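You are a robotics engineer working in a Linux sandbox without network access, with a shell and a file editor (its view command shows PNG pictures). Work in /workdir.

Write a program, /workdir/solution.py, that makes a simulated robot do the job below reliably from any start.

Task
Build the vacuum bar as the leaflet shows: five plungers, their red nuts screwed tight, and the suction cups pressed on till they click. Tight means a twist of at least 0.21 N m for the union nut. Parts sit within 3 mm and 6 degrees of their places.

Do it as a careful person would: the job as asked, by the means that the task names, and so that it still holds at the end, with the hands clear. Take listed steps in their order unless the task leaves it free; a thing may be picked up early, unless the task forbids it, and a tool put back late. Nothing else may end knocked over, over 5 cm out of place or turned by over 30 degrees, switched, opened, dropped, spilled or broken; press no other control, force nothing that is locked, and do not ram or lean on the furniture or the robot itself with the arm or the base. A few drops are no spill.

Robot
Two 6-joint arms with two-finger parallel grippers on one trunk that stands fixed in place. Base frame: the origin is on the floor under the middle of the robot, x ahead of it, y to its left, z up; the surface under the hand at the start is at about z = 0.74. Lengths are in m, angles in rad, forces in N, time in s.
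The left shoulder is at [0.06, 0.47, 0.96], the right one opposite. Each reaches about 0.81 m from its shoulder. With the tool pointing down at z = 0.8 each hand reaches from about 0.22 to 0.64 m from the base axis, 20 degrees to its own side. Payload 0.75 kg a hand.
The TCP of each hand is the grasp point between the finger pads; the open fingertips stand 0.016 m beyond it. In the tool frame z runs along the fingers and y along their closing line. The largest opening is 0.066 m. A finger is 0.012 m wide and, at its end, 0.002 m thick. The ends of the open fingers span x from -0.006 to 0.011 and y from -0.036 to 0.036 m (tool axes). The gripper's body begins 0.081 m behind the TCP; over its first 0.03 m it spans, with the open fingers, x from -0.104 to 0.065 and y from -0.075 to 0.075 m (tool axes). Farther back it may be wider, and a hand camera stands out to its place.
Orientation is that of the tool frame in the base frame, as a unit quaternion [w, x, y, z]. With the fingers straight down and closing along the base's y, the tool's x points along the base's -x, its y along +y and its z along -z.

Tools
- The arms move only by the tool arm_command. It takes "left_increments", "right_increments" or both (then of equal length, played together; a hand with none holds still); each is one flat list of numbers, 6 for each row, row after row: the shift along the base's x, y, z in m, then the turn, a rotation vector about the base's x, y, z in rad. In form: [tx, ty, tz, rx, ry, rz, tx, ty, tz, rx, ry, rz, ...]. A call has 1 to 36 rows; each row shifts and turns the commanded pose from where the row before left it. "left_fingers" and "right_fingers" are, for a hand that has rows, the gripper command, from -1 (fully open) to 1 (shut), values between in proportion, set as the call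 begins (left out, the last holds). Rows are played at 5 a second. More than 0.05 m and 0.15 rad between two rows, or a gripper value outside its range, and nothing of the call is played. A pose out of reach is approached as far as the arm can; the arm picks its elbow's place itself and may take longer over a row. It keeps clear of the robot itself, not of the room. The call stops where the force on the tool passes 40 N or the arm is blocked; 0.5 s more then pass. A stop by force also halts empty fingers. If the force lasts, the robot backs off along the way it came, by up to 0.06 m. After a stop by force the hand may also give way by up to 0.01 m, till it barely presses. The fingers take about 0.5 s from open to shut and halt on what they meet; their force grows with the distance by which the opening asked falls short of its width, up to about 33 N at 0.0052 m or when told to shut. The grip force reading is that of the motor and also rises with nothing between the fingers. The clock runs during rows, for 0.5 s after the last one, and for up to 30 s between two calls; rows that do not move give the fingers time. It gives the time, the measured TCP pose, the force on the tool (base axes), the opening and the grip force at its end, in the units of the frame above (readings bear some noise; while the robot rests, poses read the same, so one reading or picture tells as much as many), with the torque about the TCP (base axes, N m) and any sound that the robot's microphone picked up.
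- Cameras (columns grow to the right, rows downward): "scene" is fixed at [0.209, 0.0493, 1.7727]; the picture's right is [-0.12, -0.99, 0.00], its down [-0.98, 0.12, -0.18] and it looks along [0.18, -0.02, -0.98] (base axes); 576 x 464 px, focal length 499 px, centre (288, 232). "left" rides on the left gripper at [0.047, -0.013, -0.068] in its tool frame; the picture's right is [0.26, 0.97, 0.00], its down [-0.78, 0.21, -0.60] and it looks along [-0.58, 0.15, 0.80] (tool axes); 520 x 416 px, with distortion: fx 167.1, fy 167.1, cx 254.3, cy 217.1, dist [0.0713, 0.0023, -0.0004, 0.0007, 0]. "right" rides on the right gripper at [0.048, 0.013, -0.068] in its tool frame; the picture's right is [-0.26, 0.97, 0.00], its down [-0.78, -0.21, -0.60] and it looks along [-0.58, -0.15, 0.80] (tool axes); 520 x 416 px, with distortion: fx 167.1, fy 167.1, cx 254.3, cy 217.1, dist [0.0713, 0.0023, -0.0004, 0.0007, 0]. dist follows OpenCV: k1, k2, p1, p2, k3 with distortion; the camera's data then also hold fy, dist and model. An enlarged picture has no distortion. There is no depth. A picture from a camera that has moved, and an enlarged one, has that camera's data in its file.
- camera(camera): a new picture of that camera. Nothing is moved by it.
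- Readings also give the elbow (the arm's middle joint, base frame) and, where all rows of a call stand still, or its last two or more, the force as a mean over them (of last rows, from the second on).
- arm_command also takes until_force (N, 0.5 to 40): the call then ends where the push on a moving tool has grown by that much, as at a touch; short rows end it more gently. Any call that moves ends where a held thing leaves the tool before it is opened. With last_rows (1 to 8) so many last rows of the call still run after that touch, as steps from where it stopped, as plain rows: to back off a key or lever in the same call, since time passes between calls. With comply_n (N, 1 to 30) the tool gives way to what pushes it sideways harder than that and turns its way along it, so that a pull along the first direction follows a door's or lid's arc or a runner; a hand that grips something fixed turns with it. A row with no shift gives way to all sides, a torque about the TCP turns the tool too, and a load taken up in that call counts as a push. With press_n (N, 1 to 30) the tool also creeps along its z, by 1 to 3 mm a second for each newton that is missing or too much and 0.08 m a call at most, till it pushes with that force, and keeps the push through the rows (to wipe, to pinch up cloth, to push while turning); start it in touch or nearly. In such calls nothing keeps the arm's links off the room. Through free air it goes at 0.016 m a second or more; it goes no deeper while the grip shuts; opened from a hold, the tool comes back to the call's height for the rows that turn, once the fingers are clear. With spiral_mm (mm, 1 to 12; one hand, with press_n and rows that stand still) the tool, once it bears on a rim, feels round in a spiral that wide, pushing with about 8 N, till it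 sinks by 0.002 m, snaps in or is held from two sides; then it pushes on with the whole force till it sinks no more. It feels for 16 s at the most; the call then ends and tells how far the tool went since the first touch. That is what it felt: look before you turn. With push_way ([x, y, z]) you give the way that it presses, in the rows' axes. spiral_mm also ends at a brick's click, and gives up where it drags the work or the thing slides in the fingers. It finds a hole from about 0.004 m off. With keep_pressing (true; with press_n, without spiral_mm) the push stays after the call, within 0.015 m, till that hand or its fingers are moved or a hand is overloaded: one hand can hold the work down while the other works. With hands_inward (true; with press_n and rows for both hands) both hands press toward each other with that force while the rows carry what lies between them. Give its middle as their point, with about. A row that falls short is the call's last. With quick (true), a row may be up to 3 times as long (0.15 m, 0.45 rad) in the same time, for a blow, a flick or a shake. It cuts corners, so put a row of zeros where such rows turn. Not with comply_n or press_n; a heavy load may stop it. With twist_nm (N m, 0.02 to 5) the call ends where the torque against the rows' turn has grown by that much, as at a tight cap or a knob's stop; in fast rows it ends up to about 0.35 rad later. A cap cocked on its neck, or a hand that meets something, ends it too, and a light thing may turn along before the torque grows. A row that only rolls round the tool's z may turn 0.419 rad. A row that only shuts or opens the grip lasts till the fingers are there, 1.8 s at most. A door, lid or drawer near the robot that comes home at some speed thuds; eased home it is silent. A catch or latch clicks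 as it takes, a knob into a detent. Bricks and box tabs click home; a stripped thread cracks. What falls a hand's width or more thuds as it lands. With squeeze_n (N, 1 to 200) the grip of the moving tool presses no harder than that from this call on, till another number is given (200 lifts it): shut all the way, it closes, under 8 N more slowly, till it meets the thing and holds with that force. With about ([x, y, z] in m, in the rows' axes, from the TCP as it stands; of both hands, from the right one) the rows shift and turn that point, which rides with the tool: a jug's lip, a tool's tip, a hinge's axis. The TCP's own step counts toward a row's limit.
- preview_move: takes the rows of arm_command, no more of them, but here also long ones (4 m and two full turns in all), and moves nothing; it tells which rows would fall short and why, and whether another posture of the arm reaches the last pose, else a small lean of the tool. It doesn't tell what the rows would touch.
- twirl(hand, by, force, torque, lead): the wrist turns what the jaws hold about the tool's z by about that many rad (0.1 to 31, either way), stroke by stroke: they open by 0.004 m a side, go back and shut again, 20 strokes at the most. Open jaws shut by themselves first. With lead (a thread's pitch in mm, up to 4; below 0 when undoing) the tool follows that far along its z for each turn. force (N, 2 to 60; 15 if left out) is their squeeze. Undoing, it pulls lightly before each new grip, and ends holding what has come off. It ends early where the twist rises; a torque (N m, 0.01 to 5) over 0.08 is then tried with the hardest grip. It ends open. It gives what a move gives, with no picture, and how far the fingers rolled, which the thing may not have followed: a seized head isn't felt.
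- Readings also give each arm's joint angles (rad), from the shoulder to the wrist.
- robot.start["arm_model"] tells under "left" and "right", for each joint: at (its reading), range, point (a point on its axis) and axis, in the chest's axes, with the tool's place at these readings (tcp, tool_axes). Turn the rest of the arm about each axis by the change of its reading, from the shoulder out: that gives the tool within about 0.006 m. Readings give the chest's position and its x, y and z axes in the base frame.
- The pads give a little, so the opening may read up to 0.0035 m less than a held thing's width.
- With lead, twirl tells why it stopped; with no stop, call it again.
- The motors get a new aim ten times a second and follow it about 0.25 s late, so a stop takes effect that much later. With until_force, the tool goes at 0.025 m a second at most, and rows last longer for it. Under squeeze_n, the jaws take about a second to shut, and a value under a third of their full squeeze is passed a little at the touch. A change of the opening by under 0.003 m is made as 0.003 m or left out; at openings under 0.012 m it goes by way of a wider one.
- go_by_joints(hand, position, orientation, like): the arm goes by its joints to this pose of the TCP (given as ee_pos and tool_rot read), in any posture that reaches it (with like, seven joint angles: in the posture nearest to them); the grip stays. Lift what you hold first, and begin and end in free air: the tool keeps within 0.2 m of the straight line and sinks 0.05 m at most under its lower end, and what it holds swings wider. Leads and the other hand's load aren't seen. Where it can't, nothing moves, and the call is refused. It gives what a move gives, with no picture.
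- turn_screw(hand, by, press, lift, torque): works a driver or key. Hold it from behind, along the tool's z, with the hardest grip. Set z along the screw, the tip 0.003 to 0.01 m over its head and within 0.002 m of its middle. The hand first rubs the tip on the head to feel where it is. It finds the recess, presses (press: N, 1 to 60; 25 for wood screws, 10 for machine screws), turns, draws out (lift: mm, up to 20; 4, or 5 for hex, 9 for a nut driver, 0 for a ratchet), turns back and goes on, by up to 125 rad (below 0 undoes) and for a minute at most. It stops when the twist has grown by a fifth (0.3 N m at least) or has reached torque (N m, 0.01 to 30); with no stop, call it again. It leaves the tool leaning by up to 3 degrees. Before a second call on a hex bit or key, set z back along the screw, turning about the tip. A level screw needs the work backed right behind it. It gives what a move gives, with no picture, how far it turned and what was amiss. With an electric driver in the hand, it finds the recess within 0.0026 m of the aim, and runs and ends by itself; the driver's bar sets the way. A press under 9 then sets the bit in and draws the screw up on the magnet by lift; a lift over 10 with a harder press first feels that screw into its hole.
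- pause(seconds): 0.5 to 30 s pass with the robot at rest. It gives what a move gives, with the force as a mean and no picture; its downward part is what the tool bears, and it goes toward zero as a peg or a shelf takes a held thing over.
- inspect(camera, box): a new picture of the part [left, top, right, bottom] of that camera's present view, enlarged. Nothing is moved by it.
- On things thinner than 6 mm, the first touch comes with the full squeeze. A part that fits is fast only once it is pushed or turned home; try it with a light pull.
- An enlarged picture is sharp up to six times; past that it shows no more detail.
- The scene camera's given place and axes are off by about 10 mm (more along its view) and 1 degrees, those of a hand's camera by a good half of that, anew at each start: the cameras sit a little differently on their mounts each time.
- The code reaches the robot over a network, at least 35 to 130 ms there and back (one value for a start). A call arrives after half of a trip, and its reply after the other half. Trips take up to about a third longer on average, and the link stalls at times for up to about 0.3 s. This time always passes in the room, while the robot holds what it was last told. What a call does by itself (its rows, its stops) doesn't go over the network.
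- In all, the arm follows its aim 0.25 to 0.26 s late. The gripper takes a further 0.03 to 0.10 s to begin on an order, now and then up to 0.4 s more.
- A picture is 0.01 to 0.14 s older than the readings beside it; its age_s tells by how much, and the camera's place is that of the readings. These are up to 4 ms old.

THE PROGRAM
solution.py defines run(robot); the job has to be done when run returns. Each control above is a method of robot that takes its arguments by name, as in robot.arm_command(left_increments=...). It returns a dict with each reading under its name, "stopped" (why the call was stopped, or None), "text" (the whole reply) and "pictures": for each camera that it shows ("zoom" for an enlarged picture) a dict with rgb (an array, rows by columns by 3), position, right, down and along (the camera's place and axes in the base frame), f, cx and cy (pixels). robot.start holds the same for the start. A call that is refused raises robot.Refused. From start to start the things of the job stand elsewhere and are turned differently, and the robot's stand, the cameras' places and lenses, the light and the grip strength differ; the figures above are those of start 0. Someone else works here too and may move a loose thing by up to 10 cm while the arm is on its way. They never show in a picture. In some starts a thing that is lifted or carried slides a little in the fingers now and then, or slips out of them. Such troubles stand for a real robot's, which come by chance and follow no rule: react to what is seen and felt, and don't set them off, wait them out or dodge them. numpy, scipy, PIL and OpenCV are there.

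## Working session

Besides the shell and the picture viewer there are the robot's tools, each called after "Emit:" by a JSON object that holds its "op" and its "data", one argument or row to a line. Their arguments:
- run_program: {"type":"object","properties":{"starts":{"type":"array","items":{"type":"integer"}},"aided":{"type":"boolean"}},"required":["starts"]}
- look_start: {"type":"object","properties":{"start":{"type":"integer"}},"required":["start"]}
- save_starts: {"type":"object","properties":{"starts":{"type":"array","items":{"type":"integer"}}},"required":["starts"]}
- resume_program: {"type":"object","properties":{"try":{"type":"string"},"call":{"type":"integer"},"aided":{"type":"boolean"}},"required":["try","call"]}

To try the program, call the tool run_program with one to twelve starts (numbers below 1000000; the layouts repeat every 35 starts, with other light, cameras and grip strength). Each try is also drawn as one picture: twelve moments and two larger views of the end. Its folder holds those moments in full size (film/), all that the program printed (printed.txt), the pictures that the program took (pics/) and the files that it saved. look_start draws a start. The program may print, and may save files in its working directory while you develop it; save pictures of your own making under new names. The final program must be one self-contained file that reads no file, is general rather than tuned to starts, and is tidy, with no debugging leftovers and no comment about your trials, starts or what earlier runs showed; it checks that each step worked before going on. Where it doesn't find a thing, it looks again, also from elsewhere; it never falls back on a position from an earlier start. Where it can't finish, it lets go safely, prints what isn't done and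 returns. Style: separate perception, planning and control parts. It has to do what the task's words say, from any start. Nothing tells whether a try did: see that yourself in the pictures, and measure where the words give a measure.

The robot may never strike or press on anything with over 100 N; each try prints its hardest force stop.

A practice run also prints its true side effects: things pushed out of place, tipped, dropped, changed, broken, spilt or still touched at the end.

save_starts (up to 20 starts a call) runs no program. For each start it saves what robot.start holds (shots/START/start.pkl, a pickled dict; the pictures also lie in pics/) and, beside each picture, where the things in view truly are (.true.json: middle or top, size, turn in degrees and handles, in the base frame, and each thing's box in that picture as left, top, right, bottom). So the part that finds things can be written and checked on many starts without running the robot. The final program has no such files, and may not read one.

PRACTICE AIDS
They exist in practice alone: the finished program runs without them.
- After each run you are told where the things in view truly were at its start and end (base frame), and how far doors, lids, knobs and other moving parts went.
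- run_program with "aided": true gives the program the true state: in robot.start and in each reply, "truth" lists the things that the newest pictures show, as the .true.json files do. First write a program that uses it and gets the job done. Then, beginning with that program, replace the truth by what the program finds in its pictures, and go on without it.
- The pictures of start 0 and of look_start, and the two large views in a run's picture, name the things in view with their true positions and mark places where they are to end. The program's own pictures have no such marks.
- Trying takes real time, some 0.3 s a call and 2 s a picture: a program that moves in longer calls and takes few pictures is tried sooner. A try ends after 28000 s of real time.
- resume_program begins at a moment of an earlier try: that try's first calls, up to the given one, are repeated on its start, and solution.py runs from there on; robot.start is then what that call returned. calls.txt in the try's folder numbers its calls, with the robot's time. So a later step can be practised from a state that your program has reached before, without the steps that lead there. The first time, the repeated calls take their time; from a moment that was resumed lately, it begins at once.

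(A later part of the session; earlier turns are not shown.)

```bash
cd /workdir; cat src/e_fit.py src/f_detect.py src/g_arm.py
```

```text
class Outline:
    """The edges of a body (given in the camera's frame) as they fall in a view."""

    def __init__(self, view, body, hidden=None):
        frame = body.frame
        self.pixel_size = length(body.mark) / view.f
        points, tangents = body.shape.outline(frame.into(np.zeros(3)), max(1.5 * self.pixel_size, 0.7 * MM))
        axes = (np.eye(3) - np.outer(body.squash, unit(body.squash))) @ frame.R
        points = frame.p + points @ axes.T
        pixels = view.project(points)
        along = unit(view.project(points + 1e-4 * tangents @ axes.T) - pixels)
        both = np.vstack([points, body.paint])
        shown = view.contains(view.project(both)) & (both[:, 2] > 0.01)
        if hidden is not None:
            shown &= ~hidden(both)
        keep, painted = np.split(shown, [len(points)])
        self.share = keep.mean()
        self.points, self.pixels = points[keep], pixels[keep]
        self.normals = np.c_[along[:, 1], -along[:, 0]][keep]
        self.paint = view.project(body.paint)[painted]
        tip_hidden = body.shape is PLUNGER and body.axis @ unit(body.mark) > 0.6
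        shows_colour = body.shape.colour and painted.mean() > 0.4 and not tip_hidden
        self.mask = getattr(view.colours, body.shape.colour) if shows_colour else None

    def colour_response(self, shifts):
        """From 0 to 1, how far the body has its own colour at each of some shifts."""
        if self.mask is None:
            return np.full(len(shifts), 0.7)
        return np.minimum(View.sample(np.float32(self.mask), self.paint + shifts[:, None]).mean(1) / 0.5, 1)


class Fit:
    """A body fitted in the camera's frame, with the share of its outline that found an edge."""

    def __init__(self, view, body, score, share, information):
        self.body, self.score, self.share = body, score, share
        x, y, z = body.mark
        self.sighting = np.array([x / z, y / z, np.log(z)])
        sideways = np.hypot(0.25 / view.f, 0.15 * MM / z) / max(score * share / 0.5, 0.3)
        inverse = body.mark / (body.mark @ body.mark)
        depth = np.sqrt(inverse @ np.linalg.inv(information[:3, :3] + np.eye(3)) @ inverse)
        self.spread = np.array([sideways, sideways, np.hypot(0.006, 3 * depth)])


def edge_response(view, pixels, normals, shifts, blur):
    """Mean strength of well-directed edges under an outline, for each of some shifts."""
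    low = np.maximum(pixels.min(0) + shifts.min(0) - 4, 0).astype(int)
    high = np.minimum(pixels.max(0) + shifts.max(0) + 5, view.size).astype(int)
    patch = cv2.GaussianBlur(view.tone[low[1]:high[1], low[0]:high[0]], (0, 0), blur)
    gx, gy = (cv2.Sobel(patch, cv2.CV_32F, *order) * (1 + blur) / 8 for order in ((1, 0), (0, 1)))
    xx, yy, xy = (gx * gx).sum(-1), (gy * gy).sum(-1), (gx * gy).sum(-1)
    field = np.dstack([xx - yy, 2 * xy]) / (xx + yy + 12.0 ** 2)[..., None]
    doubled = np.c_[normals[:, 0] ** 2 - normals[:, 1] ** 2, 2 * normals[:, 0] * normals[:, 1]]
    values = view.sample(field, pixels[None] + shifts[:, None] - low)
    return np.einsum("spk,pk->s", values, doubled) / len(pixels)


def search_body(view, body, reach, hidden=None):
    """Moves a body across the line of sight to where its outline best meets edges.

    Returns how well it does so, and the body.
    """
    outline = Outline(view, body, hidden)
    if len(outline.points) < 12:
        return -np.inf, body
    stride = max(1.0, 0.45 * MM / outline.pixel_size)
    count = min(int(reach / outline.pixel_size / stride) + 1, 36)
    shifts = np.mgrid[-count:count + 1, -count:count + 1].reshape(2, -1).T * stride
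    shifts = shifts[np.hypot(*shifts.T) <= count * stride]
    thin = slice(None, None, len(outline.points) // 120 + 1)
    response = edge_response(view, outline.pixels[thin], outline.normals[thin], shifts, 0.6 * stride)
    response += 0.3 * outline.colour_response(shifts)
    ray = view.ray(view.project(body.mark) + shifts[response.argmax()])
    return response.max(), body.moved(ray * body.mark[2] / ray[2], body.axis)


def fit_body(view, body, depth_spread, lean_spread=0.0, hidden=None):
    """Draws a body's outline onto the edges of a view. None if too little of it shows."""
    shape, mark, axis = body.shape, body.mark, body.axis
    sight = unit(mark)
    prior = np.zeros((6, 6))
    prior[:3, :3] = np.outer(sight, sight) / depth_spread ** 2 + np.eye(3) / 0.02 ** 2
    prior[3:, 3:] = np.eye(3) / max(lean_spread, 1e-5) ** 2
    for reach in np.r_[np.geomspace(0.9 * MM, shape.slack, 5), shape.slack]:
        outline = Outline(view, body.moved(mark, axis), hidden)
        if len(outline.points) < 12:
            return None
        reach = max(reach / outline.pixel_size, 1.5)
        offset, strength = view.edges(outline.pixels, outline.normals, reach)
        pull = np.stack([np.sum((view.project(outline.points + 1e-5 * way) - outline.pixels) * outline.normals, 1)
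                         for way in np.eye(3)], 1) / 1e-5
        slopes = np.c_[pull, np.cross(outline.points - mark, pull)]
        trust = strength ** 2 / (strength ** 2 + 5.0 ** 2)
        gone = np.r_[mark - body.mark, rotvec(rot_between(body.axis, axis))]
        step = np.zeros(6)
        for scale in (1.5, 0.8, 0.6):
            weights = trust * robust_weights(offset - slopes @ step, scale * reach) / (0.8 * reach) ** 2
            information = slopes.T * weights @ slopes
            step = np.linalg.solve(information + prior, slopes.T @ (weights * offset) - prior @ gone)
        mark, axis = mark + step[:3], rot(step[3:]) @ axis
    score = np.mean(trust * robust_weights(offset - slopes @ step, 0.7 * reach))
    score *= (1 + outline.colour_response(np.zeros((1, 2)))[0]) / 2
    return Fit(view, body.moved(mark, axis), float(score), outline.share, information)


def locate(view, guesses, reach, depth_spread, lean_spread=0.0, hidden=None):
    """The best fit that grows from any of some guesses, or None."""
    steps = min(round(depth_spread / length(guesses[0].mark) / 0.03), 5)
    found = []
    for guess in guesses:
        depths = [search_body(view, guess.moved(guess.mark * (1 + 0.03 * step), guess.axis), reach, hidden)
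                  for step in range(-steps, steps + 1)]
        depths.sort(key=lambda pair: -pair[0])
        found += [(response - 0.3 * rank, body) for rank, (response, body) in enumerate(depths)]
    found.sort(key=lambda pair: -pair[0])
    fits = [fit_body(view, body, depth_spread, lean_spread, hidden) for _, body in found[:3 + 3 * (len(guesses) > 6)]]
    return max((fit for fit in fits if fit), key=lambda fit: fit.score, default=None)


def finger_corners(gap, side, back=35):
    """Corners of a finger's last stretch (back millimetres long) in the tool's frame."""
    corners = [(x, side * (y + gap / 2 / MM), 16 - depth)
               for depth in (0, back)
               for x in (-1.86 - 0.345 * depth, 8.01 + 0.204 * depth)
               for y in (0.03 + 0.092 * depth, 1.59 + 0.432 * depth)]
    return np.array(corners) * MM


def finger_shadow(mount, gap):
    """A test for the points (camera's frame) that lie behind the fingers."""
    hulls = []
    for side in (-1, 1):
        corners = mount.into(finger_corners(gap, side, back=55))
        flat = corners[:, :2] / corners[:, 2:]
        hulls.append(flat[cv2.convexHull(flat.astype(np.float32), returnPoints=False).ravel()])

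    def hidden(points):
        flat = points[:, :2] / np.maximum(points[:, 2:], 1e-4)
        result = np.zeros(len(points), bool)
        for hull in hulls:
            along = unit(np.roll(hull, -1, 0) - hull)
            outside = (flat[:, None] - hull) * np.c_[along[:, 1], -along[:, 0]]
            result |= outside.sum(-1).max(1) < 0.006
        return result

    return hidden


def bar_shadow(frame):
    """A test for the points that lie behind the bar, whose frame is given in the camera's."""
    eye, corners = frame.into(np.zeros(3)), np.array([[[-183, -20, 8]], [[183, 20, BAR_TOP / MM - 1.5]]]) * MM

    def hidden(points):
        local = frame.into(points)
        enter, leave = np.sort((corners - local) / (eye - local + 1e-12), axis=0)
        return np.maximum(enter.max(1), 0) < np.minimum(leave.min(1), 1)

    return hidden


def finger_outline(mount, gap):
    """Points and tangents along the outline of both fingertips, in the tool's frame."""
    points, tangents = [], []
    for side in (-1, 1):
        corners = finger_corners(gap, side)
        seen = mount.into(corners)
        hull = cv2.convexHull((seen[:, :2] / seen[:, 2:]).astype(np.float32), returnPoints=False).ravel()
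        for first, second in zip(hull, np.roll(hull, -1)):
            if min(first, second) < 4:
                edge = corners[second] - corners[first]
                count = int(np.sqrt(length(edge) / MM) * 2.2)
                points += [corners[first] + edge * (k + 0.7) / (count + 0.4) for k in range(count)]
                tangents += [unit(edge)] * count
    return np.array(points), np.array(tangents)


def fit_mount(shots, nominal, change):
    """The camera's true place on the hand, from (view, opening) pairs that show the fingers.

    Returns a score, the change from the nominal mount and its information matrix.
    """
    prior = np.diag(1 / np.r_[[7 * MM] * 3, [0.5 * DEG] * 3] ** 2)
    widest = min(view.f for view, _ in shots)
    for reach in (0.16, 0.12, 0.08, 0.05, 0.03, 0.02, 0.012, 0.008, 0.005, 0.005, 0.005):
        information, pull, scores = np.zeros((6, 6)), np.zeros(6), []
        mount = nominal.nudged(change)
        for view, gap in shots:
            if reach > 0.04 and view.f > widest:
                continue
            points, tangents = finger_outline(mount, gap)
            pixels = view.project(mount.into(points))
            along = unit(view.project(mount.into(points + 1e-4 * tangents)) - pixels)
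            normals = np.c_[along[:, 1], -along[:, 0]]
            span = max(reach * view.f, 1.5)
            offset, strength = view.edges(pixels, normals, span, rising=True)
            dark = view.sample(view.smooth, pixels + (offset[:, None] - 2.5) * normals).max(-1) < 95
            inside = view.contains(pixels, 3)
            weights = inside * dark * (strength > 6) * robust_weights(offset, 0.8 * span)
            slopes = np.stack([np.sum((view.project(nominal.nudged(change + 1e-5 * way).into(points)) - pixels)
                                      * normals, 1) for way in np.eye(6)], 1) / 1e-5
            information += slopes.T * weights @ slopes / (0.3 * span) ** 2
            pull += slopes.T @ (weights * offset) / (0.3 * span) ** 2
            scores.append(weights.sum() / max(inside.sum(), 1))
        change = change + np.linalg.solve(information + prior, pull - prior @ change)
    return min(scores), change, information


# ======================================================================
# Perception: finding things by their colours
# ======================================================================

TABLE_COLOUR = np.array([112.0, 137.0, 117.0])
BAR_TABS = np.array([[along, side, 8] for along in (-151, 151) for side in (-33, 33)]) * MM


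def white_balance(view):
    """Gains that give the table, as this camera sees it, its usual colour."""
    r, g, b = np.moveaxis(view.smooth, -1, 0)
    greenish = (g > 1.04 * r) & (g > 1.02 * b) & (g * g > 1.25 * r * b) & (g > 50)
    return TABLE_COLOUR / np.median(view.smooth[greenish], 0) if greenish.mean() > 0.02 else np.ones(3)


class Colours:
    """Masks of the colours that matter in a picture."""

    def __init__(self, rgb):
        r, g, b = np.moveaxis(rgb + 4, -1, 0).astype(np.float32)
        self.red = (r > 1.8 * g) & (r > 1.8 * b) & (g < 1.4 * b) & (r > 40)
        self.blue = (b > 2.1 * r) & (b > 1.35 * g) & (b > 50)
        self.orange = (r > 1.4 * g) & (g > 1.7 * b) & (r > 60)
        self.table = (g > 1.11 * r) & (g < 1.5 * r) & (g > 1.06 * b) & (g < 1.35 * b) & (g > 50)
        self.grey = (np.max([r, g, b], 0) < 1.17 * np.min([r, g, b], 0)) & (g > 70) & ~self.table
        self.yellow = (np.minimum(r, g) - b) / (g + 20)
        self.brass = (r < 1.42 * g) & (r > 0.93 * g) & (self.yellow > 0.13)

    def bare(self):
        """The table, with the red and blue parts that it surrounds."""
        surrounded = cv2.morphologyEx(np.uint8(self.table), cv2.MORPH_CLOSE, disc(30)) > 0
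        return cv2.erode(np.uint8(self.table | surrounded & (self.red | self.blue)), disc(2)) > 0

    def brass_specks(self, width):
        """Patches of brass that are narrower than `width` pixels."""
        by_orange = cv2.dilate(cv2.erode(np.uint8(self.orange), np.ones((3, 3))), np.ones((9, 9))) > 0
        speck = cv2.morphologyEx(self.yellow, cv2.MORPH_TOPHAT, disc(int(width) // 2))
        return self.brass & ~by_orange & (speck > 0.13)


def on_level(camera, rays, z):
    """Where rays of a camera meet a level plane; those that miss it end far away."""
    rays = rays @ camera.R.T
    return camera.p + rays * (camera.p[2] - z) / np.maximum(-rays[..., 2:], 1e-3)


def spots(view, camera, mask, z, narrowest, widest):
    """The middles of the blobs that, taken to be at height z, have a fitting width."""
    found = []
    for contour in cv2.findContours(mask.astype(np.uint8), cv2.RETR_LIST, cv2.CHAIN_APPROX_NONE)[0]:
        if cv2.contourArea(contour, oriented=True) > 0:
            continue
        corners = contour + np.array([[-0.5, 0], [0.5, 0], [0, -0.5], [0, 0.5]])
        rays = view.ray(cv2.convexHull(corners.reshape(-1, 2).astype(np.float32))[:, 0])
        facing = axes_of(unit(rays.mean(0)), X)
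        flat = rays @ facing
        middle, sides, _ = cv2.minAreaRect((flat[:, 1:] / flat[:, :1]).astype(np.float32))
        point = on_level(camera, facing @ np.r_[1, middle], z)
        distance = length(point - camera.p)
        if narrowest < max(sides) * distance < widest and distance < 0.6:
            found.append(point)
    return found


def share_in(view, camera, mask, points):
    """The share of some points (on the last axis but one) that fall on a mask."""
    seen = camera.into(points)
    pixels = view.project(seen)
    columns, rows = np.moveaxis(np.clip(np.round(pixels), 0, view.size - 1).astype(int), -1, 0)
    return np.mean(mask[rows, columns] & view.contains(pixels, 0) & (seen[..., 2] > 0.01), -1)


def table_beside(view, body):
    """The share of the points just outside a body (camera's frame) at which the table shows."""
    shape = body.shape
    around = (shape.radius + 4 * MM) * circle(8)[:, :2] @ across(unit(body.mark))
    points = np.vstack([body.point(height) + around for height in (0, shape.height / 2, shape.height)])
    return share_in(view, Pose(np.zeros(3), np.eye(3)), view.colours.table, points)


def find_leads(view, camera, table_z):
    """Where there seem to be parts on the table: (shape, a point in it)."""
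    colours, ring = view.colours, circle(16) * 32 * MM
    brass = colours.brass_specks(view.f * 18 * MM / (camera.p[2] - table_z))
    leads = []
    for shape, mask, widths in ((NUT, colours.red, (20, 62)), (CUP, colours.blue, (20, 68)), (PLUNGER, brass, (4, 16))):
        for point in spots(view, camera, mask, table_z + shape.spot, *np.multiply(widths, MM)):
            if share_in(view, camera, colours.table, point * [1, 1, 0] + table_z * UP + ring) > 0.2:
                leads.append((shape, point))
    return leads


def find_bar(view, camera, levels):
    """Finds the bar roughly, by its orange feet and grey top, on a table at any of some levels.

    Returns (x, y, yaw, level), or None if it doesn't show.
    """
    colours = view.colours
    tabs = (BAR_TABS[:, None] + np.array([[0, 0, 0], [9, 0, 0], [-9, 0, 0], [0, 7, 0], [0, -7, 0]]) * MM)
    top = np.array([[x, y, BAR_TOP / MM] for x in range(-170, 171, 17) for y in (-14, 14)]) * MM
    yaws = np.arange(0, 360, 1.0) * DEG
    turns = np.array([about_z(yaw) for yaw in yaws])
    best = 0.8, None
    oranges = [spot for level in levels for spot in spots(view, camera, colours.orange, level + 8 * MM, 0.015, 0.045)]
    for spot, tab in itertools.product(oranges, BAR_TABS[:2]):
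        middles = spot - turns @ tab
        feet, band = (np.einsum("nij,pj->npi", turns, points.reshape(-1, 3)) + middles[:, None]
                      for points in (tabs, top))
        score = (share_in(view, camera, colours.orange, feet) + share_in(view, camera, colours.grey, band)
                 - 3 * share_in(view, camera, colours.table, band))
        score = np.convolve(np.r_[score[-1], score, score[0]], [0.25, 0.5, 0.25], "valid")
        if score.max() > best[0]:
            x, y, level = middles[score.argmax()]
            best = score.max(), np.array([x, y, yaws[score.argmax()] % np.pi, level])
    return best[1]


def resting(shape, camera, ray, table_z, axes):
    """The bodies (camera's frame) on the table, one for each axis, whose coloured spot lies on a ray."""
    points = [on_level(camera, unit(ray), table_z + shape.level(axis, shape.spot)) for axis in axes]
    return [Body(shape, point - shape.spot * axis, axis).seen_from(camera) for point, axis in zip(points, axes)]


# ======================================================================
# Estimation: the arms and the world
# ======================================================================

class Arm:
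    """The kinematics of one arm. The left arm's angles are mirrored, so both share the formulas."""
    JOINTS = [0, 1, 3, 4, 5, 6]
    STIFFNESS = np.array([60, 300, 230, 105, 40, 10])  # N m / rad
    USUAL = np.array([-0.6, 0.2, 1.5, 0, 1.2, 0])  # the middle of the postures that it works in

    def __init__(self, start, name):
        model = start["arm_model"][name]
        _, shoulder, elbow, _, wrist, _ = np.array(model["point"])[self.JOINTS]
        self.shoulder = shoulder + start["chest position"]
        self.upper, self.fore = length(elbow - shoulder), length(wrist - elbow)
        self.hand = length(model["tcp"] - wrist)
        self.bend = np.arctan2(np.dot(cross(UP, elbow - shoulder), model["axis"][1]),
                               elbow[2] - shoulder[2]) - model["at"][1]
        self.side = 1 if name == "left" else -1
        self.mirror = np.array([-self.side, 1, 1, -self.side, 1, -self.side])
        self.limits = np.array(model["range"])[self.JOINTS]
        self.reach = self.upper + self.fore - 14 * MM  # of the wrist, with the elbow still bent
        tool = Pose(np.add(model["tcp"], start["chest position"]),
                    Rotation.from_matrix(np.transpose(model["tool_axes"])).as_matrix())
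        self.wide_view = View(start["pictures"][name])
        self.mount = tool.inverse() @ self.wide_view.read_pose

    def chain(self, angles):
        """The tool's pose, and a point on each joint's axis with that axis."""
        swing = about_z(angles[0])
        elbow = self.shoulder + self.upper * swing @ about_y(angles[1] + self.bend)[:, 2]
        forearm = swing @ about_y(angles[1] + angles[2]) @ about_z(angles[3])
        wrist = elbow + self.fore * forearm[:, 2]
        tool = forearm @ about_y(angles[4]) @ about_z(angles[5])
        points = np.array([self.shoulder, self.shoulder, elbow, wrist, wrist, wrist])
        axes = np.array([UP, swing[:, 1], swing[:, 1], forearm[:, 2], forearm[:, 1], tool[:, 2]])
        return Pose(wrist + self.hand * tool[:, 2], tool), points, axes

    def pose(self, angles):
        return self.chain(angles)[0]

    def stretch(self, pose):
        """From the shoulder to the wrist."""
        return pose.p - self.hand * pose.R[..., 2] - self.shoulder

    def angles(self, pose):
        """Joint angles for a pose or an array of poses; for one out of reach, those of the stretched arm."""
        x, y, z = np.moveaxis(self.stretch(pose), -1, 0)
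        span = np.clip(np.sqrt(x * x + y * y + z * z), 0.05, self.upper + self.fore - 1e-4)
        at_shoulder = np.arccos((span ** 2 + self.upper ** 2 - self.fore ** 2) / (2 * span * self.upper))
        at_wrist = np.arccos((span ** 2 + self.fore ** 2 - self.upper ** 2) / (2 * span * self.fore))
        swing, slope = np.arctan2(y, x), np.arctan2(np.hypot(x, y), z)
        lift = slope - at_shoulder - self.bend
        hand = np.swapaxes(about_z(swing) @ about_y(slope + at_wrist), -1, -2) @ pose.R
        return np.stack([swing, lift, slope + at_wrist - lift, np.arctan2(hand[..., 1, 2], hand[..., 0, 2]),
                         np.arccos(np.clip(hand[..., 2, 2], -1, 1)), np.arctan2(hand[..., 2, 1], -hand[..., 2, 0])], -1)

    def within_reach(self, pose, spare=8 * MM):
        """The pose, drawn level toward the shoulder if the arm has too little length to spare for it."""
        stretch = self.stretch(pose)
        excess = length(stretch[:2]) - np.sqrt((self.upper + self.fore - spare) ** 2 - stretch[2] ** 2)
        return pose.shifted(-unit(stretch * [1, 1, 0]) * max(excess, 0))

    def strain(self, angles, force):
        """How far the aim of each joint has to lie beyond its angle for the tool to push with a force."""
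        tool, points, axes = self.chain(angles)
        return np.cross(axes, tool.p - points) @ force / self.STIFFNESS

    def load(self, angles):
        """Roughly the torque with which the arm's weight bears on each joint."""
        tool, points, axes = self.chain(angles)
        centres = np.array([points[1:3].mean(0), points[2:4].mean(0), points[3], tool.out([-0.015, 0, -0.11])])
        weights = np.array([8, 6, 3, 7]) * (np.arange(6)[:, None] <= [1, 2, 3, 5])
        return np.einsum("jm,jmk,jk->j", weights, np.cross(UP, centres - points[:, None]), axes)

    def influences(self, angles):
        """What the error of each joint's reading grows with: a constant, the load and the angle."""
        return np.array([np.ones(6), self.load(angles), angles - self.USUAL])
```

```bash
cd /workdir; cat src/h_world.py
```

```text
class Part:
    """A loose part. Its slots in the world's state hold the x and y of its mark, and the table's height."""

    def __init__(self, shape, slots, axis):
        self.shape, self.slots, self.axis = shape, slots, axis
        self.snags = []  # bodies for whatever the fingers have met on their way to it

    def body(self, state):
        mark = state[self.slots] + self.shape.level(self.axis, self.shape.mark) * UP
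        return Body(self.shape, mark - self.shape.mark * self.axis, self.axis)


class Fitting:
    """A part on a socket, its foot at some level above the bar."""

    def __init__(self, shape, stack, level):
        self.shape, self.stack, self.level, self.slots = shape, stack, level, stack.slots
        self.axis = UP
        self.turned = 0.0  # how far it has been screwed down
        self.fast = False  # whether it is known to be home for good
        self.straightenings = 0

    @property
    def tilt(self):
        return angle_between(self.axis, UP)

    def body(self, state):
        return Body(self.shape, self.stack.foot(state) + self.level * UP, self.axis)


class Stack:
    """A socket with all that is on it. Its slots hold the bar's x, y and yaw, and the table's height."""

    def __init__(self, slots, number):
        self.slots, self.number, self.parts = slots, number, []

    @staticmethod
    def shape_of(parts):
        return SOCKET.carrying(tuple((part.shape, round(part.level, 4)) for part in parts)) if parts else SOCKET

    @property
    def shape(self):
        return self.shape_of(self.parts)

    @property
    def wanted(self):
        """The kind of part that goes on next, or None."""
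        return (*ORDER, None)[len(self.parts)]

    def foot(self, state):
        x, y, yaw, table = state[self.slots]
        return [x, y, table + BAR_TOP] + (self.number - 2) * SOCKET_PITCH * heading(yaw)

    def body(self, state):
        return Body(self.shape, self.foot(state))

    def bearing(self, shape, level=None):
        """A part as it would sit on this socket: at a level, or else home."""
        return Fitting(shape, self, shape.home if level is None else level)


class World:
    """A Kalman filter over the errors of the arms and cameras and the places of the things.

    Each arm has a bias in its joints (offset, sag under load and scale), a camera that sits a
    little off its mount, and the rounding of its readings, which is drawn anew with each move.
    """
    OFFSET, BIAS, MOUNT, ROUNDING = slice(0, 6), slice(0, 18), slice(18, 24), slice(24, 30)
    GATE = 20  # squared deviations beyond which a sighting is not of the thing expected

    def __init__(self, arms):
        self.arms = arms
        self.state, self.cover = np.zeros(0), np.zeros((0, 0))
        spread = np.r_[np.array([1.5, 1, 1.2, 3.2, 2.5, 3.5]) * DEG, np.array([0, 1, 3, 15, 15, 0]) * 1e-3,
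                       np.array([10, 8, 8, 25, 18, 5]) * 1e-3, [7 * MM] * 3, [0.5 * DEG] * 3, [0.6e-3] * 6]
        self.slots = {name: self.extend(np.zeros(30), spread) for name in arms}
        self.table = self.extend([TABLE_Z], [1 * MM])[0]
        self.bar = self.extend([0.5, 0, np.pi / 2], [1, 1, 1])
        self.bar_known = self.bar_sure = False
        self.loose = []
        self.stacks = [Stack(np.r_[self.bar, self.table], number) for number in range(5)]
        self.floor_views = []  # (arm's name, joint angles, opening, mask of the bare table) of each wide picture

    def extend(self, values, spread):
        slots = len(self.state) + np.arange(len(values))
        self.state, self.cover = np.r_[self.state, values], np.pad(self.cover, (0, len(values)))
        self.reset(slots, values, spread)
        return slots

    def reset(self, slots, values, spread):
        """Forgets all that was known of some quantities, and starts them afresh."""
        self.state[slots] = values
        self.cover[slots, :] = self.cover[:, slots] = 0
        self.loosen(slots, spread)

    def loosen(self, slots, spread):
        self.cover[slots, slots] += np.square(spread)

    def add_part(self, body, spread):
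        slots = self.extend(body.mark[:2], [spread, spread])
        self.loose.append(Part(body.shape, np.r_[slots, self.table], body.shape.settled(body.axis)))
        return self.loose[-1]

    def parts(self, shape):
        return [part for part in self.loose if part.shape is shape]

    def missing(self, shape):
        """How many parts of a kind are neither fitted nor known to lie anywhere."""
        fitted = sum(fitting.shape is shape for stack in self.stacks for fitting in stack.parts)
        return max(len(self.stacks) - fitted - len(self.parts(shape)), 0)

    def unsettle(self, thing, spread):
        """Allows for a thing having been moved."""
        self.loosen(thing.slots[:3], [spread, spread, spread / 0.2 * (thing not in self.loose)])

    @property
    def table_z(self):
        return self.state[self.table]

    def body(self, thing):
        return thing.body(self.state)

    def things(self):
        """All round things: the loose parts and the stacks."""
        return self.loose + self.stacks * self.bar_known

    def bodies(self, without=()):
        return [self.body(thing) for thing in self.things() if thing not in without]

    def bar_frame(self):
        x, y, yaw = self.state[self.bar]
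        return Pose([x, y, self.table_z], about_z(yaw))

    def note_move(self, name, travel):
        self.reset(self.slots[name][self.ROUNDING], 0, np.full(6, 0.6e-3))
        self.loosen(self.slots[name][self.OFFSET], np.array([5, 5, 5, 12, 10, 6]) * 1e-4 * np.sqrt(np.abs(travel)))

    def offsets(self, name):
        return self.state[self.slots[name][self.OFFSET]]

    def bias(self, name, angles):
        """How far the joints truly stand from their motors."""
        return np.sum(self.state[self.slots[name][self.BIAS]].reshape(3, 6) * self.arms[name].influences(angles), 0)

    def tilt_spread(self, name, angles):
        """By how much a hand may lean otherwise than it is thought to."""
        arm, own = self.arms[name], self.slots[name][self.BIAS]
        slopes = np.vstack(arm.influences(angles)[..., None] * arm.chain(angles)[2][:, :2])
        return float(np.sqrt(np.trace(slopes.T @ self.cover[np.ix_(own, own)] @ slopes)))

    def rounding(self, name):
        return self.state[self.slots[name][self.ROUNDING]]

    def true_angles(self, name, angles):
        return angles + self.bias(name, angles) + self.rounding(name)

    def mount(self, name):
        return self.arms[name].mount.nudged(self.state[self.slots[name][self.MOUNT]])

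    def tool(self, name, angles):
        return self.arms[name].pose(self.true_angles(name, angles))

    def camera(self, name, angles):
        return self.tool(name, angles) @ self.mount(name)

    def predict(self, name, angles, things):
        """Where a camera should see the marks of some things, and how that depends on the state.

        A sighting is (x / z, y / z, log z) in the camera's frame.
        """
        arm, own = self.arms[name], self.slots[name]
        tool, points, axes = arm.chain(self.true_angles(name, angles))
        camera, influences = tool @ self.mount(name), arm.influences(angles)
        sightings, slopes = [], []
        for thing in things:
            mark = self.body(thing).mark
            x, y, z = seen = camera.into(mark)
            z = max(z, 0.01)
            moves = np.zeros((len(self.state), 3))
            by_joint = np.cross(mark - points, axes) @ camera.R
            by_bias = np.vstack(influences[..., None] * by_joint)
            moves[own] = np.r_[by_bias, -np.eye(3), np.cross(seen, np.eye(3)), by_joint]
            for slot in thing.slots:
                nudged = self.state.copy()
                nudged[slot] += 1e-5
                moves[slot] = (thing.body(nudged).mark - mark) @ camera.R / 1e-5
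            sightings.append([x / z, y / z, np.log(z)])
            slopes.append(np.array([[1, 0, -x / z], [0, 1, -y / z], [0, 0, 1]]) @ moves.T / z)
        return np.ravel(sightings), np.vstack(slopes)

    def match(self, name, angles, things, fits):
        """The largest set of (thing, fit) pairs that agree with the estimate and with each other."""
        if not things or not fits:
            return []
        sightings, slopes = self.predict(name, angles, things)
        slopes = slopes[np.arange(len(slopes)) % 3 < 2]
        seen = np.array([fit.sighting[:2] for fit in fits])
        noise = 4 * np.mean([fit.spread[0] for fit in fits]) ** 2 * np.eye(2)
        alike = np.array([[thing.shape.name == fit.body.shape.name for fit in fits] for thing in things])

        def surprises(expected, cover):
            own = np.einsum("iaib->iab", cover.reshape(len(things), 2, -1, 2)) + noise
            gaps = seen - expected[:, None]
            return np.where(alike, np.einsum("ija,iab,ijb->ij", gaps, np.linalg.inv(own), gaps), np.inf)

        def grow(i, j, expected, cover):
            pairs, cost, table = [], 0, surprises(expected, cover)
            while table[i, j] < self.GATE:
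                pairs, cost, rows = pairs + [(i, j)], cost + table[i, j] - self.GATE, slice(2 * i, 2 * i + 2)
                gain = cover[:, rows] @ np.linalg.inv(cover[rows, rows] + noise)
                expected = expected + (gain @ (seen[j] - expected[i])).reshape(-1, 2)
                cover = cover - gain @ cover[rows]
                table = surprises(expected, cover)
                for taken_thing, taken_fit in pairs:
                    table[taken_thing] = table[:, taken_fit] = np.inf
                i, j = np.unravel_index(table.argmin(), table.shape)
            return cost, pairs

        start = sightings.reshape(-1, 3)[:, :2], slopes @ self.cover @ slopes.T
        _, best = min([grow(i, j, *start) for i, j in np.argwhere(surprises(*start) < self.GATE)], default=(0, []))
        return [(things[i], fits[j]) for i, j in best]

    def update(self, name, angles, pairs):
        """Takes in the (thing, fit) pairs of one picture."""
        if not pairs:
            return
        things, fits = zip(*pairs)
        seen = np.concatenate([fit.sighting for fit in fits])
        noise = np.diag(np.concatenate([fit.spread for fit in fits]) ** 2)
        before = self.state
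        for _ in range(3):
            expected, slopes = self.predict(name, angles, things)
            gain = np.linalg.solve(slopes @ self.cover @ slopes.T + noise, slopes @ self.cover).T
            self.state = before + gain @ (seen - expected + slopes @ (self.state - before))
        self.shrink(gain, slopes, noise)

    def take_mount(self, name, change, information):
        """Takes in a measurement of a camera's place on its hand."""
        slots = self.slots[name][self.MOUNT]
        slopes, noise = np.eye(len(self.state))[slots], np.linalg.inv(information)
        gain = np.linalg.solve(slopes @ self.cover @ slopes.T + noise, slopes @ self.cover).T
        self.state = self.state + gain @ (change - self.state[slots])
        self.shrink(gain, slopes, noise)

    def shrink(self, gain, slopes, noise):
        keep = np.eye(len(self.state)) - gain @ slopes
        self.cover = keep @ self.cover @ keep.T + gain @ noise @ gain.T
```

```bash
cd /workdir; cat src/i_eye.py
```

```text
class Eye:
    """Looks through one hand's camera, and tells the world what it sees."""
    FAINT, GOOD = 0.3, 0.38  # scores of fits: enough to show that a known thing is there, and to measure it
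    CLEAR, SURE = 0.45, 0.55  # enough for a new thing, and to look no further
    REACH = 10 * MM  # how far from its expected place a thing is sought in a close look

    def __init__(self, robot, world, hand):
        self.robot, self.world, self.hand = robot, world, hand
        self.lens = hand.arm.wide_view
        self.gains = white_balance(self.lens)
        self.calibrated = False

    def wide(self):
        return View(self.robot.camera(camera=self.hand.name)["pictures"][self.hand.name], self.gains)

    def zoom(self, points, margin):
        """An enlarged picture of some points (camera's frame) and a margin round them."""
        points = np.asarray(points)
        pixels = self.lens.project(np.vstack([points + margin * way for way in (X, Y, -X, -Y)]))
        low, high, size = pixels.min(0), pixels.max(0), self.lens.size
        half = size / 2 * np.clip(np.max((high - low) / size), 1 / 6, 0.7)
        middle = np.clip((low + high) / 2, half, size - half)
        box = [int(round(value)) for value in np.r_[middle - half, middle + half]]
        return View(self.robot.inspect(camera=self.hand.name, box=box)["pictures"]["zoom"], self.gains)

    def zoom_on(self, bodies, margin):
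        ends = [body.point(height) for body in bodies for height in (0, body.shape.height)]
        return self.zoom(ends, max(body.shape.radius for body in bodies) + margin)

    def expected(self, thing):
        """The body of a thing, in the camera's frame."""
        return self.world.body(thing).seen_from(self.hand.camera)

    def in_hand(self):
        """What the fingers hold, in the camera's frame."""
        return [self.hand.held.seen_from(self.world.mount(self.hand.name))] if self.hand.held else []

    def screen(self, bodies=(), bar=True):
        """A test for the points behind the fingers, the bar or some bodies (all in the camera's frame)."""
        tests = [finger_shadow(self.world.mount(self.hand.name), self.hand.gap)] + [body.hides for body in bodies]
        if bar and self.world.bar_known:
            tests.append(bar_shadow(self.hand.camera.inverse() @ self.world.bar_frame()))
        return lambda points: np.any([test(points) for test in tests], axis=0)

    def screen_for(self, thing, more=()):
        """A test for the points of a thing that anything else hides."""
        camera, sight = self.hand.camera, unit(self.expected(thing).mark)
        others = [body.seen_from(camera) for body in self.world.bodies([thing])]
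        near = [body for body in others if length(cross(sight, body.mark)) < 0.06]
        return self.screen(near + self.in_hand() + list(more), bar=isinstance(thing, Part))

    def believable(self, fit, share=0.5, score=GOOD):
        return fit is not None and fit.score > score and fit.share > share

    def clearest(self, fits, share=0.5):
        """The best of some fits, or None if even that isn't clear."""
        fits = [fit for fit in fits if self.believable(fit, share, self.CLEAR)]
        return max(fits, key=lambda fit: fit.score, default=None)

    def match(self, things, fits):
        return self.world.match(self.hand.name, self.hand.angles, things, fits)

    def tell(self, pairs):
        self.world.update(self.hand.name, self.hand.angles, pairs)

    def calibrate(self):
        """Measures the camera's place on the hand by the fingers, at two openings."""
        shots, nominal = [], self.hand.arm.mount
        for gap in (20 * MM, MAX_GAP):
            self.hand.grip(gap, rest=3)
            tips = nominal.into(np.vstack([finger_corners(self.hand.gap, side, back=20) for side in (-1, 1)]))
            shots += [(self.wide(), self.hand.gap), (self.zoom(tips, 14 * MM), self.hand.gap)]
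        score, change, information = max((fit_mount(shots, nominal, np.r_[0, 0, depth, 0, 0, 0])
                                          for depth in (-12 * MM, 0, 12 * MM)), key=lambda fit: fit[0])
        if score > 0.5:
            self.world.take_mount(self.hand.name, change, information / 4)
            self.calibrated = True

    @property
    def doubt(self):
        """By how much the camera may lean otherwise than it is thought to."""
        return self.world.tilt_spread(self.hand.name, self.hand.angles)

    def locate_far(self, view, guesses, reach, hidden, lean_spread=0.0):
        """Locates a body whose distance is only as sure as the camera's lean."""
        doubt = self.doubt
        depth_spread = np.hypot(3 * MM, doubt * length(guesses[0].mark))
        return locate(view, guesses, reach, depth_spread, np.hypot(lean_spread, doubt), hidden)

    def swung(self, body, degrees):
        """A body (camera's frame), turned about the upright by each of some angles."""
        return [body.moved(body.mark, rot(turn * DEG * self.hand.camera.R[2]) @ body.axis) for turn in degrees]

    def sharpen(self, view, fit, hidden):
        """Tries the rough fit of a lying body in finer steps of its direction."""
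        return fit and locate(view, self.swung(fit.body, range(-9, 10, 3)), 3 * MM, 4 * MM, 4 * DEG, hidden)

    def scan(self):
        """Measures the known things in a wide view, and takes a closer look at any new ones."""
        world, view = self.world, self.wide()
        self.sight_bar(view)
        camera, hidden = self.hand.camera, self.screen(self.in_hand())
        leads = find_leads(view, camera, world.table_z)
        fits = [self.locate_far(view, resting(shape, camera, camera.into(point), world.table_z, [UP]), 4 * MM, hidden)
                for shape, point in leads if shape is not PLUNGER]
        upright = [part for part in world.loose if world.body(part).upright]
        self.tell(self.match(upright, [fit for fit in fits if self.clearest([fit], 0.8)]))
        world.floor_views.append((self.hand.name, self.hand.angles, self.hand.gap, view.colours.bare()))
        world.loose = [part for part in world.loose if not self.gone(part, view)]
        for shape, point in leads:
            in_the_way = length((point - self.hand.pose.p)[:2]) < 0.13
            if (world.missing(shape) or in_the_way) and not self.explained(shape, camera.into(point)):
                self.examine(shape, camera.into(point))

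    def fit_stacks(self, place):
        """Looks for the stacks of a bar at some (x, y, yaw, table's level). Returns the fits, and how many failed."""
        world, hidden = self.world, self.screen(self.in_hand(), bar=False)
        state = world.state.copy()
        state[world.stacks[0].slots] = place
        guesses = [stack.body(state).seen_from(self.hand.camera) for stack in world.stacks]
        guesses = [guess for guess in guesses if Outline(self.lens, guess, hidden).share > 0.8]
        if len(guesses) < 2:
            return [], 1
        view = self.zoom_on(guesses, 14 * MM)
        fits = [self.locate_far(view, [guess], 14 * MM, hidden) for guess in guesses]
        fits = [fit for fit in fits if self.believable(fit, 0.7)]
        return fits, len(guesses) - len(fits)

    def sight_bar(self, view):
        """Measures the bar by its stacks: where it should be, or else where its colours show in a wide view."""
        world = self.world
        place = world.state[world.stacks[0].slots]
        fits, failed = self.fit_stacks(place) if world.bar_known else ([], 1)
        if failed:
            steps = min(round(self.doubt / DEG), 4)
            rough = find_bar(view, self.hand.camera, world.table_z + np.arange(-steps, steps + 1) * 10 * MM)
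            if rough is not None and length((rough - place) * [1, 1, 0.14, 1]) > 10 * MM:
                fits, place = max((fits, place), (self.fit_stacks(rough)[0], rough), key=lambda pair: len(pair[0]))
        if len(fits) > 1:
            if not world.bar_known or len(self.match(world.stacks, fits)) < max(2, len(fits) - 1):
                world.reset(world.bar, place[:3], [0.02, 0.02, 0.1])
            world.bar_known = world.bar_sure = True
            self.tell(self.match(world.stacks, fits))

    def gone(self, part, view):
        """Whether the bare table shows where a part should be."""
        body = self.world.body(part)
        points = np.vstack([body.point(height) + 5 * MM * circle(6) for height in (5 * MM, body.shape.spot)])
        near = length(self.expected(part).mark) < 0.4
        return near and share_in(view, self.hand.camera, view.colours.table, points) == 1

    def explained(self, shape, point):
        """Whether a spot of colour (camera's frame) belongs to a known thing."""
        parts = self.world.loose + [part for stack in self.world.stacks for part in stack.parts]
        bodies = [self.expected(part) for part in parts if part.shape is shape] + self.in_hand()
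        return any(length(cross(unit(point), body.point(body.shape.spot))) < 0.018 for body in bodies)

    def examine(self, shape, point):
        """Enlarges a spot of colour (camera's frame), and adopts the part if it is one, however it lies."""
        camera, table_z = self.hand.camera, self.world.table_z
        margin, reach = (55 * MM, 4 * MM) if shape is PLUNGER else (32 * MM, 8 * MM)
        view, hidden = self.zoom([point], margin), self.screen()

        def best(axes, lean):
            guesses = [guess for guess in resting(shape, camera, point, table_z, axes)
                       if Outline(view, guess, hidden).share > (0.55 if shape is PLUNGER else 0.35)]
            return self.locate_far(view, guesses, reach, hidden, lean) if guesses else None

        rough = best(shape.sides(36), 3 * DEG)
        fits = [best(shape.ends, 0.0), rough, self.sharpen(view, rough, hidden)]
        if shape is PLUNGER and rough and not self.clearest(fits):
            dips = np.outer(np.arange(-45, 46, 10) * DEG, unit(cross(point, rough.body.axis)))
            propped = best([camera.R @ rot(dip) @ rough.body.axis for dip in dips], 4 * DEG)
            fits.append(self.sharpen(view, propped, hidden))
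        fit = self.clearest(fits)
        if fit and (fit.score > self.SURE or table_beside(view, fit.body) > 0.15):
            self.adopt(fit)

    def adopt(self, fit):
        """Enters a part that lies on the table into the world."""
        shape, camera = fit.body.shape, self.hand.camera
        seen = fit.body.placed_by(camera)
        axis = shape.settled(seen.axis)
        mark = on_level(camera, fit.body.mark, self.world.table_z + shape.level(axis, shape.mark))
        self.tell([(self.world.add_part(seen.moved(mark, axis), 0.05), fit)])

    def shows(self, thing):
        """Whether enough of a thing should be in view for measuring it."""
        return Outline(self.lens, self.expected(thing), self.screen_for(thing)).share > 0.35

    def take(self, thing, fit):
        """Takes in a close fit. It has to be a clear one to show that a thing has moved."""
        if not self.believable(fit, 0.15):
            return self.believable(fit, 0.4, self.FAINT) and bool(self.match([thing], [fit]))
        if not self.match([thing], [fit]):
            if fit.score * fit.share < 0.3:
                return False
            self.world.unsettle(thing, 10 * MM)
        self.tell([(thing, fit)])
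        return True

    def sight(self, thing, view=None):
        """Measures a known thing closely. False if it isn't seen where it should be."""
        guess, hidden = self.expected(thing), self.screen_for(thing)
        view = view or self.zoom_on([guess], self.REACH)
        if not self.world.body(thing).lying:
            return self.take(thing, locate(view, [guess], self.REACH, 4 * MM, hidden=hidden))
        rough = locate(view, self.swung(guess, range(-20, 21, 10)), self.REACH, 4 * MM, 4 * DEG, hidden)
        fit = self.sharpen(view, rough, hidden)
        if self.believable(fit, 0.15):
            thing.axis = thing.shape.settled(self.hand.camera.R @ fit.body.axis)
        return self.take(thing, fit)

    def sight_held(self, view=None, blockers=()):
        """Measures how the held part sits in the fingers. False if it isn't seen there."""
        mount, held = self.world.mount(self.hand.name), self.hand.held
        view = view or self.zoom_on(self.in_hand(), 8 * MM)
        hidden = self.screen([self.expected(thing) for thing in blockers], bar=False)
        forms = [held.squashed(share * Y) for share in (np.arange(4) * 0.055 if held.shape is CUP else [0])]
        fits = []
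        for turns, reach, step in (([-6, 0, 6], 3 * MM, 1), (range(-88, 89, 8), 9 * MM, 2)):
            swings = [Pose(np.zeros(3), np.eye(3)).turned(turn * DEG * Y, PINCH) for turn in turns]
            guesses = [form.placed_by(mount.inverse() @ swing) for swing in swings for form in forms[::step]]
            fits.append(locate(view, guesses, reach, reach / 2, 3 * DEG, hidden))
            fit = self.clearest(fits, 0.25)
            if fit and fit.score > self.SURE:
                break
        if not fit and self.believable(fits[0], 0.5, self.FAINT):
            fit = fits[0]
        if fit:
            self.hand.held = fit.body.placed_by(mount)
        return fit is not None

    def sight_both(self, stack):
        """Measures the held part and a stack; for a hidden socket, its neighbours too. False if no stack is seen."""
        view = self.zoom_on(self.in_hand() + [self.expected(stack)], 4 * MM)
        self.sight_held(view, [stack])
        seen = self.sight(stack, view)
        if not stack.parts and not (seen and self.shows(stack)):
            others = sorted(self.world.stacks, key=lambda other: abs(other.number - stack.number))[1:]
            for other in list(filter(self.shows, others))[:2]:
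                seen |= self.sight(other)
        return seen

    def sight_top(self, stack, highest):
        """Measures the level of the nut or cup that tops a stack. False if it isn't seen there."""
        top, camera = stack.parts[-1], self.hand.camera
        shape, up = top.shape, camera.R[2]
        if shape is CUP:
            poses = [(shape.home + MM, axis) for axis in (UP, *(UP + 0.11 * circle(6)))]
        else:
            poses = [(level, UP) for level in np.arange(shape.home, highest + 6 * MM, 6 * MM)]
        guesses = [Body(shape, self.world.body(stack).point(level), axis).seen_from(camera) for level, axis in poses]
        view = self.zoom_on([self.expected(stack), guesses[-1]], self.REACH)
        fit = locate(view, guesses, self.REACH, 4 * MM, 4 * DEG * (shape is CUP), self.screen_for(stack))
        if not self.believable(fit, 0.25):
            return False
        foot = fit.body.foot
        top.level = camera.out(foot)[2] - self.world.body(stack).foot[2]
        top.axis = camera.R @ fit.body.axis
        below = locate(view, [Body(stack.shape_of(stack.parts[:-1]), foot - top.level * up, up)], 4 * MM, 2 * MM,
                       hidden=self.screen_for(stack, [fit.body]))
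        if self.believable(below, 0.25):
            outward = foot - (foot @ up) * up
            top.level = (foot * (below.body.foot @ outward) / (foot @ outward) - below.body.foot) @ up
        top.level = max(top.level, shape.home - MM)
        return self.take(top, fit)
```

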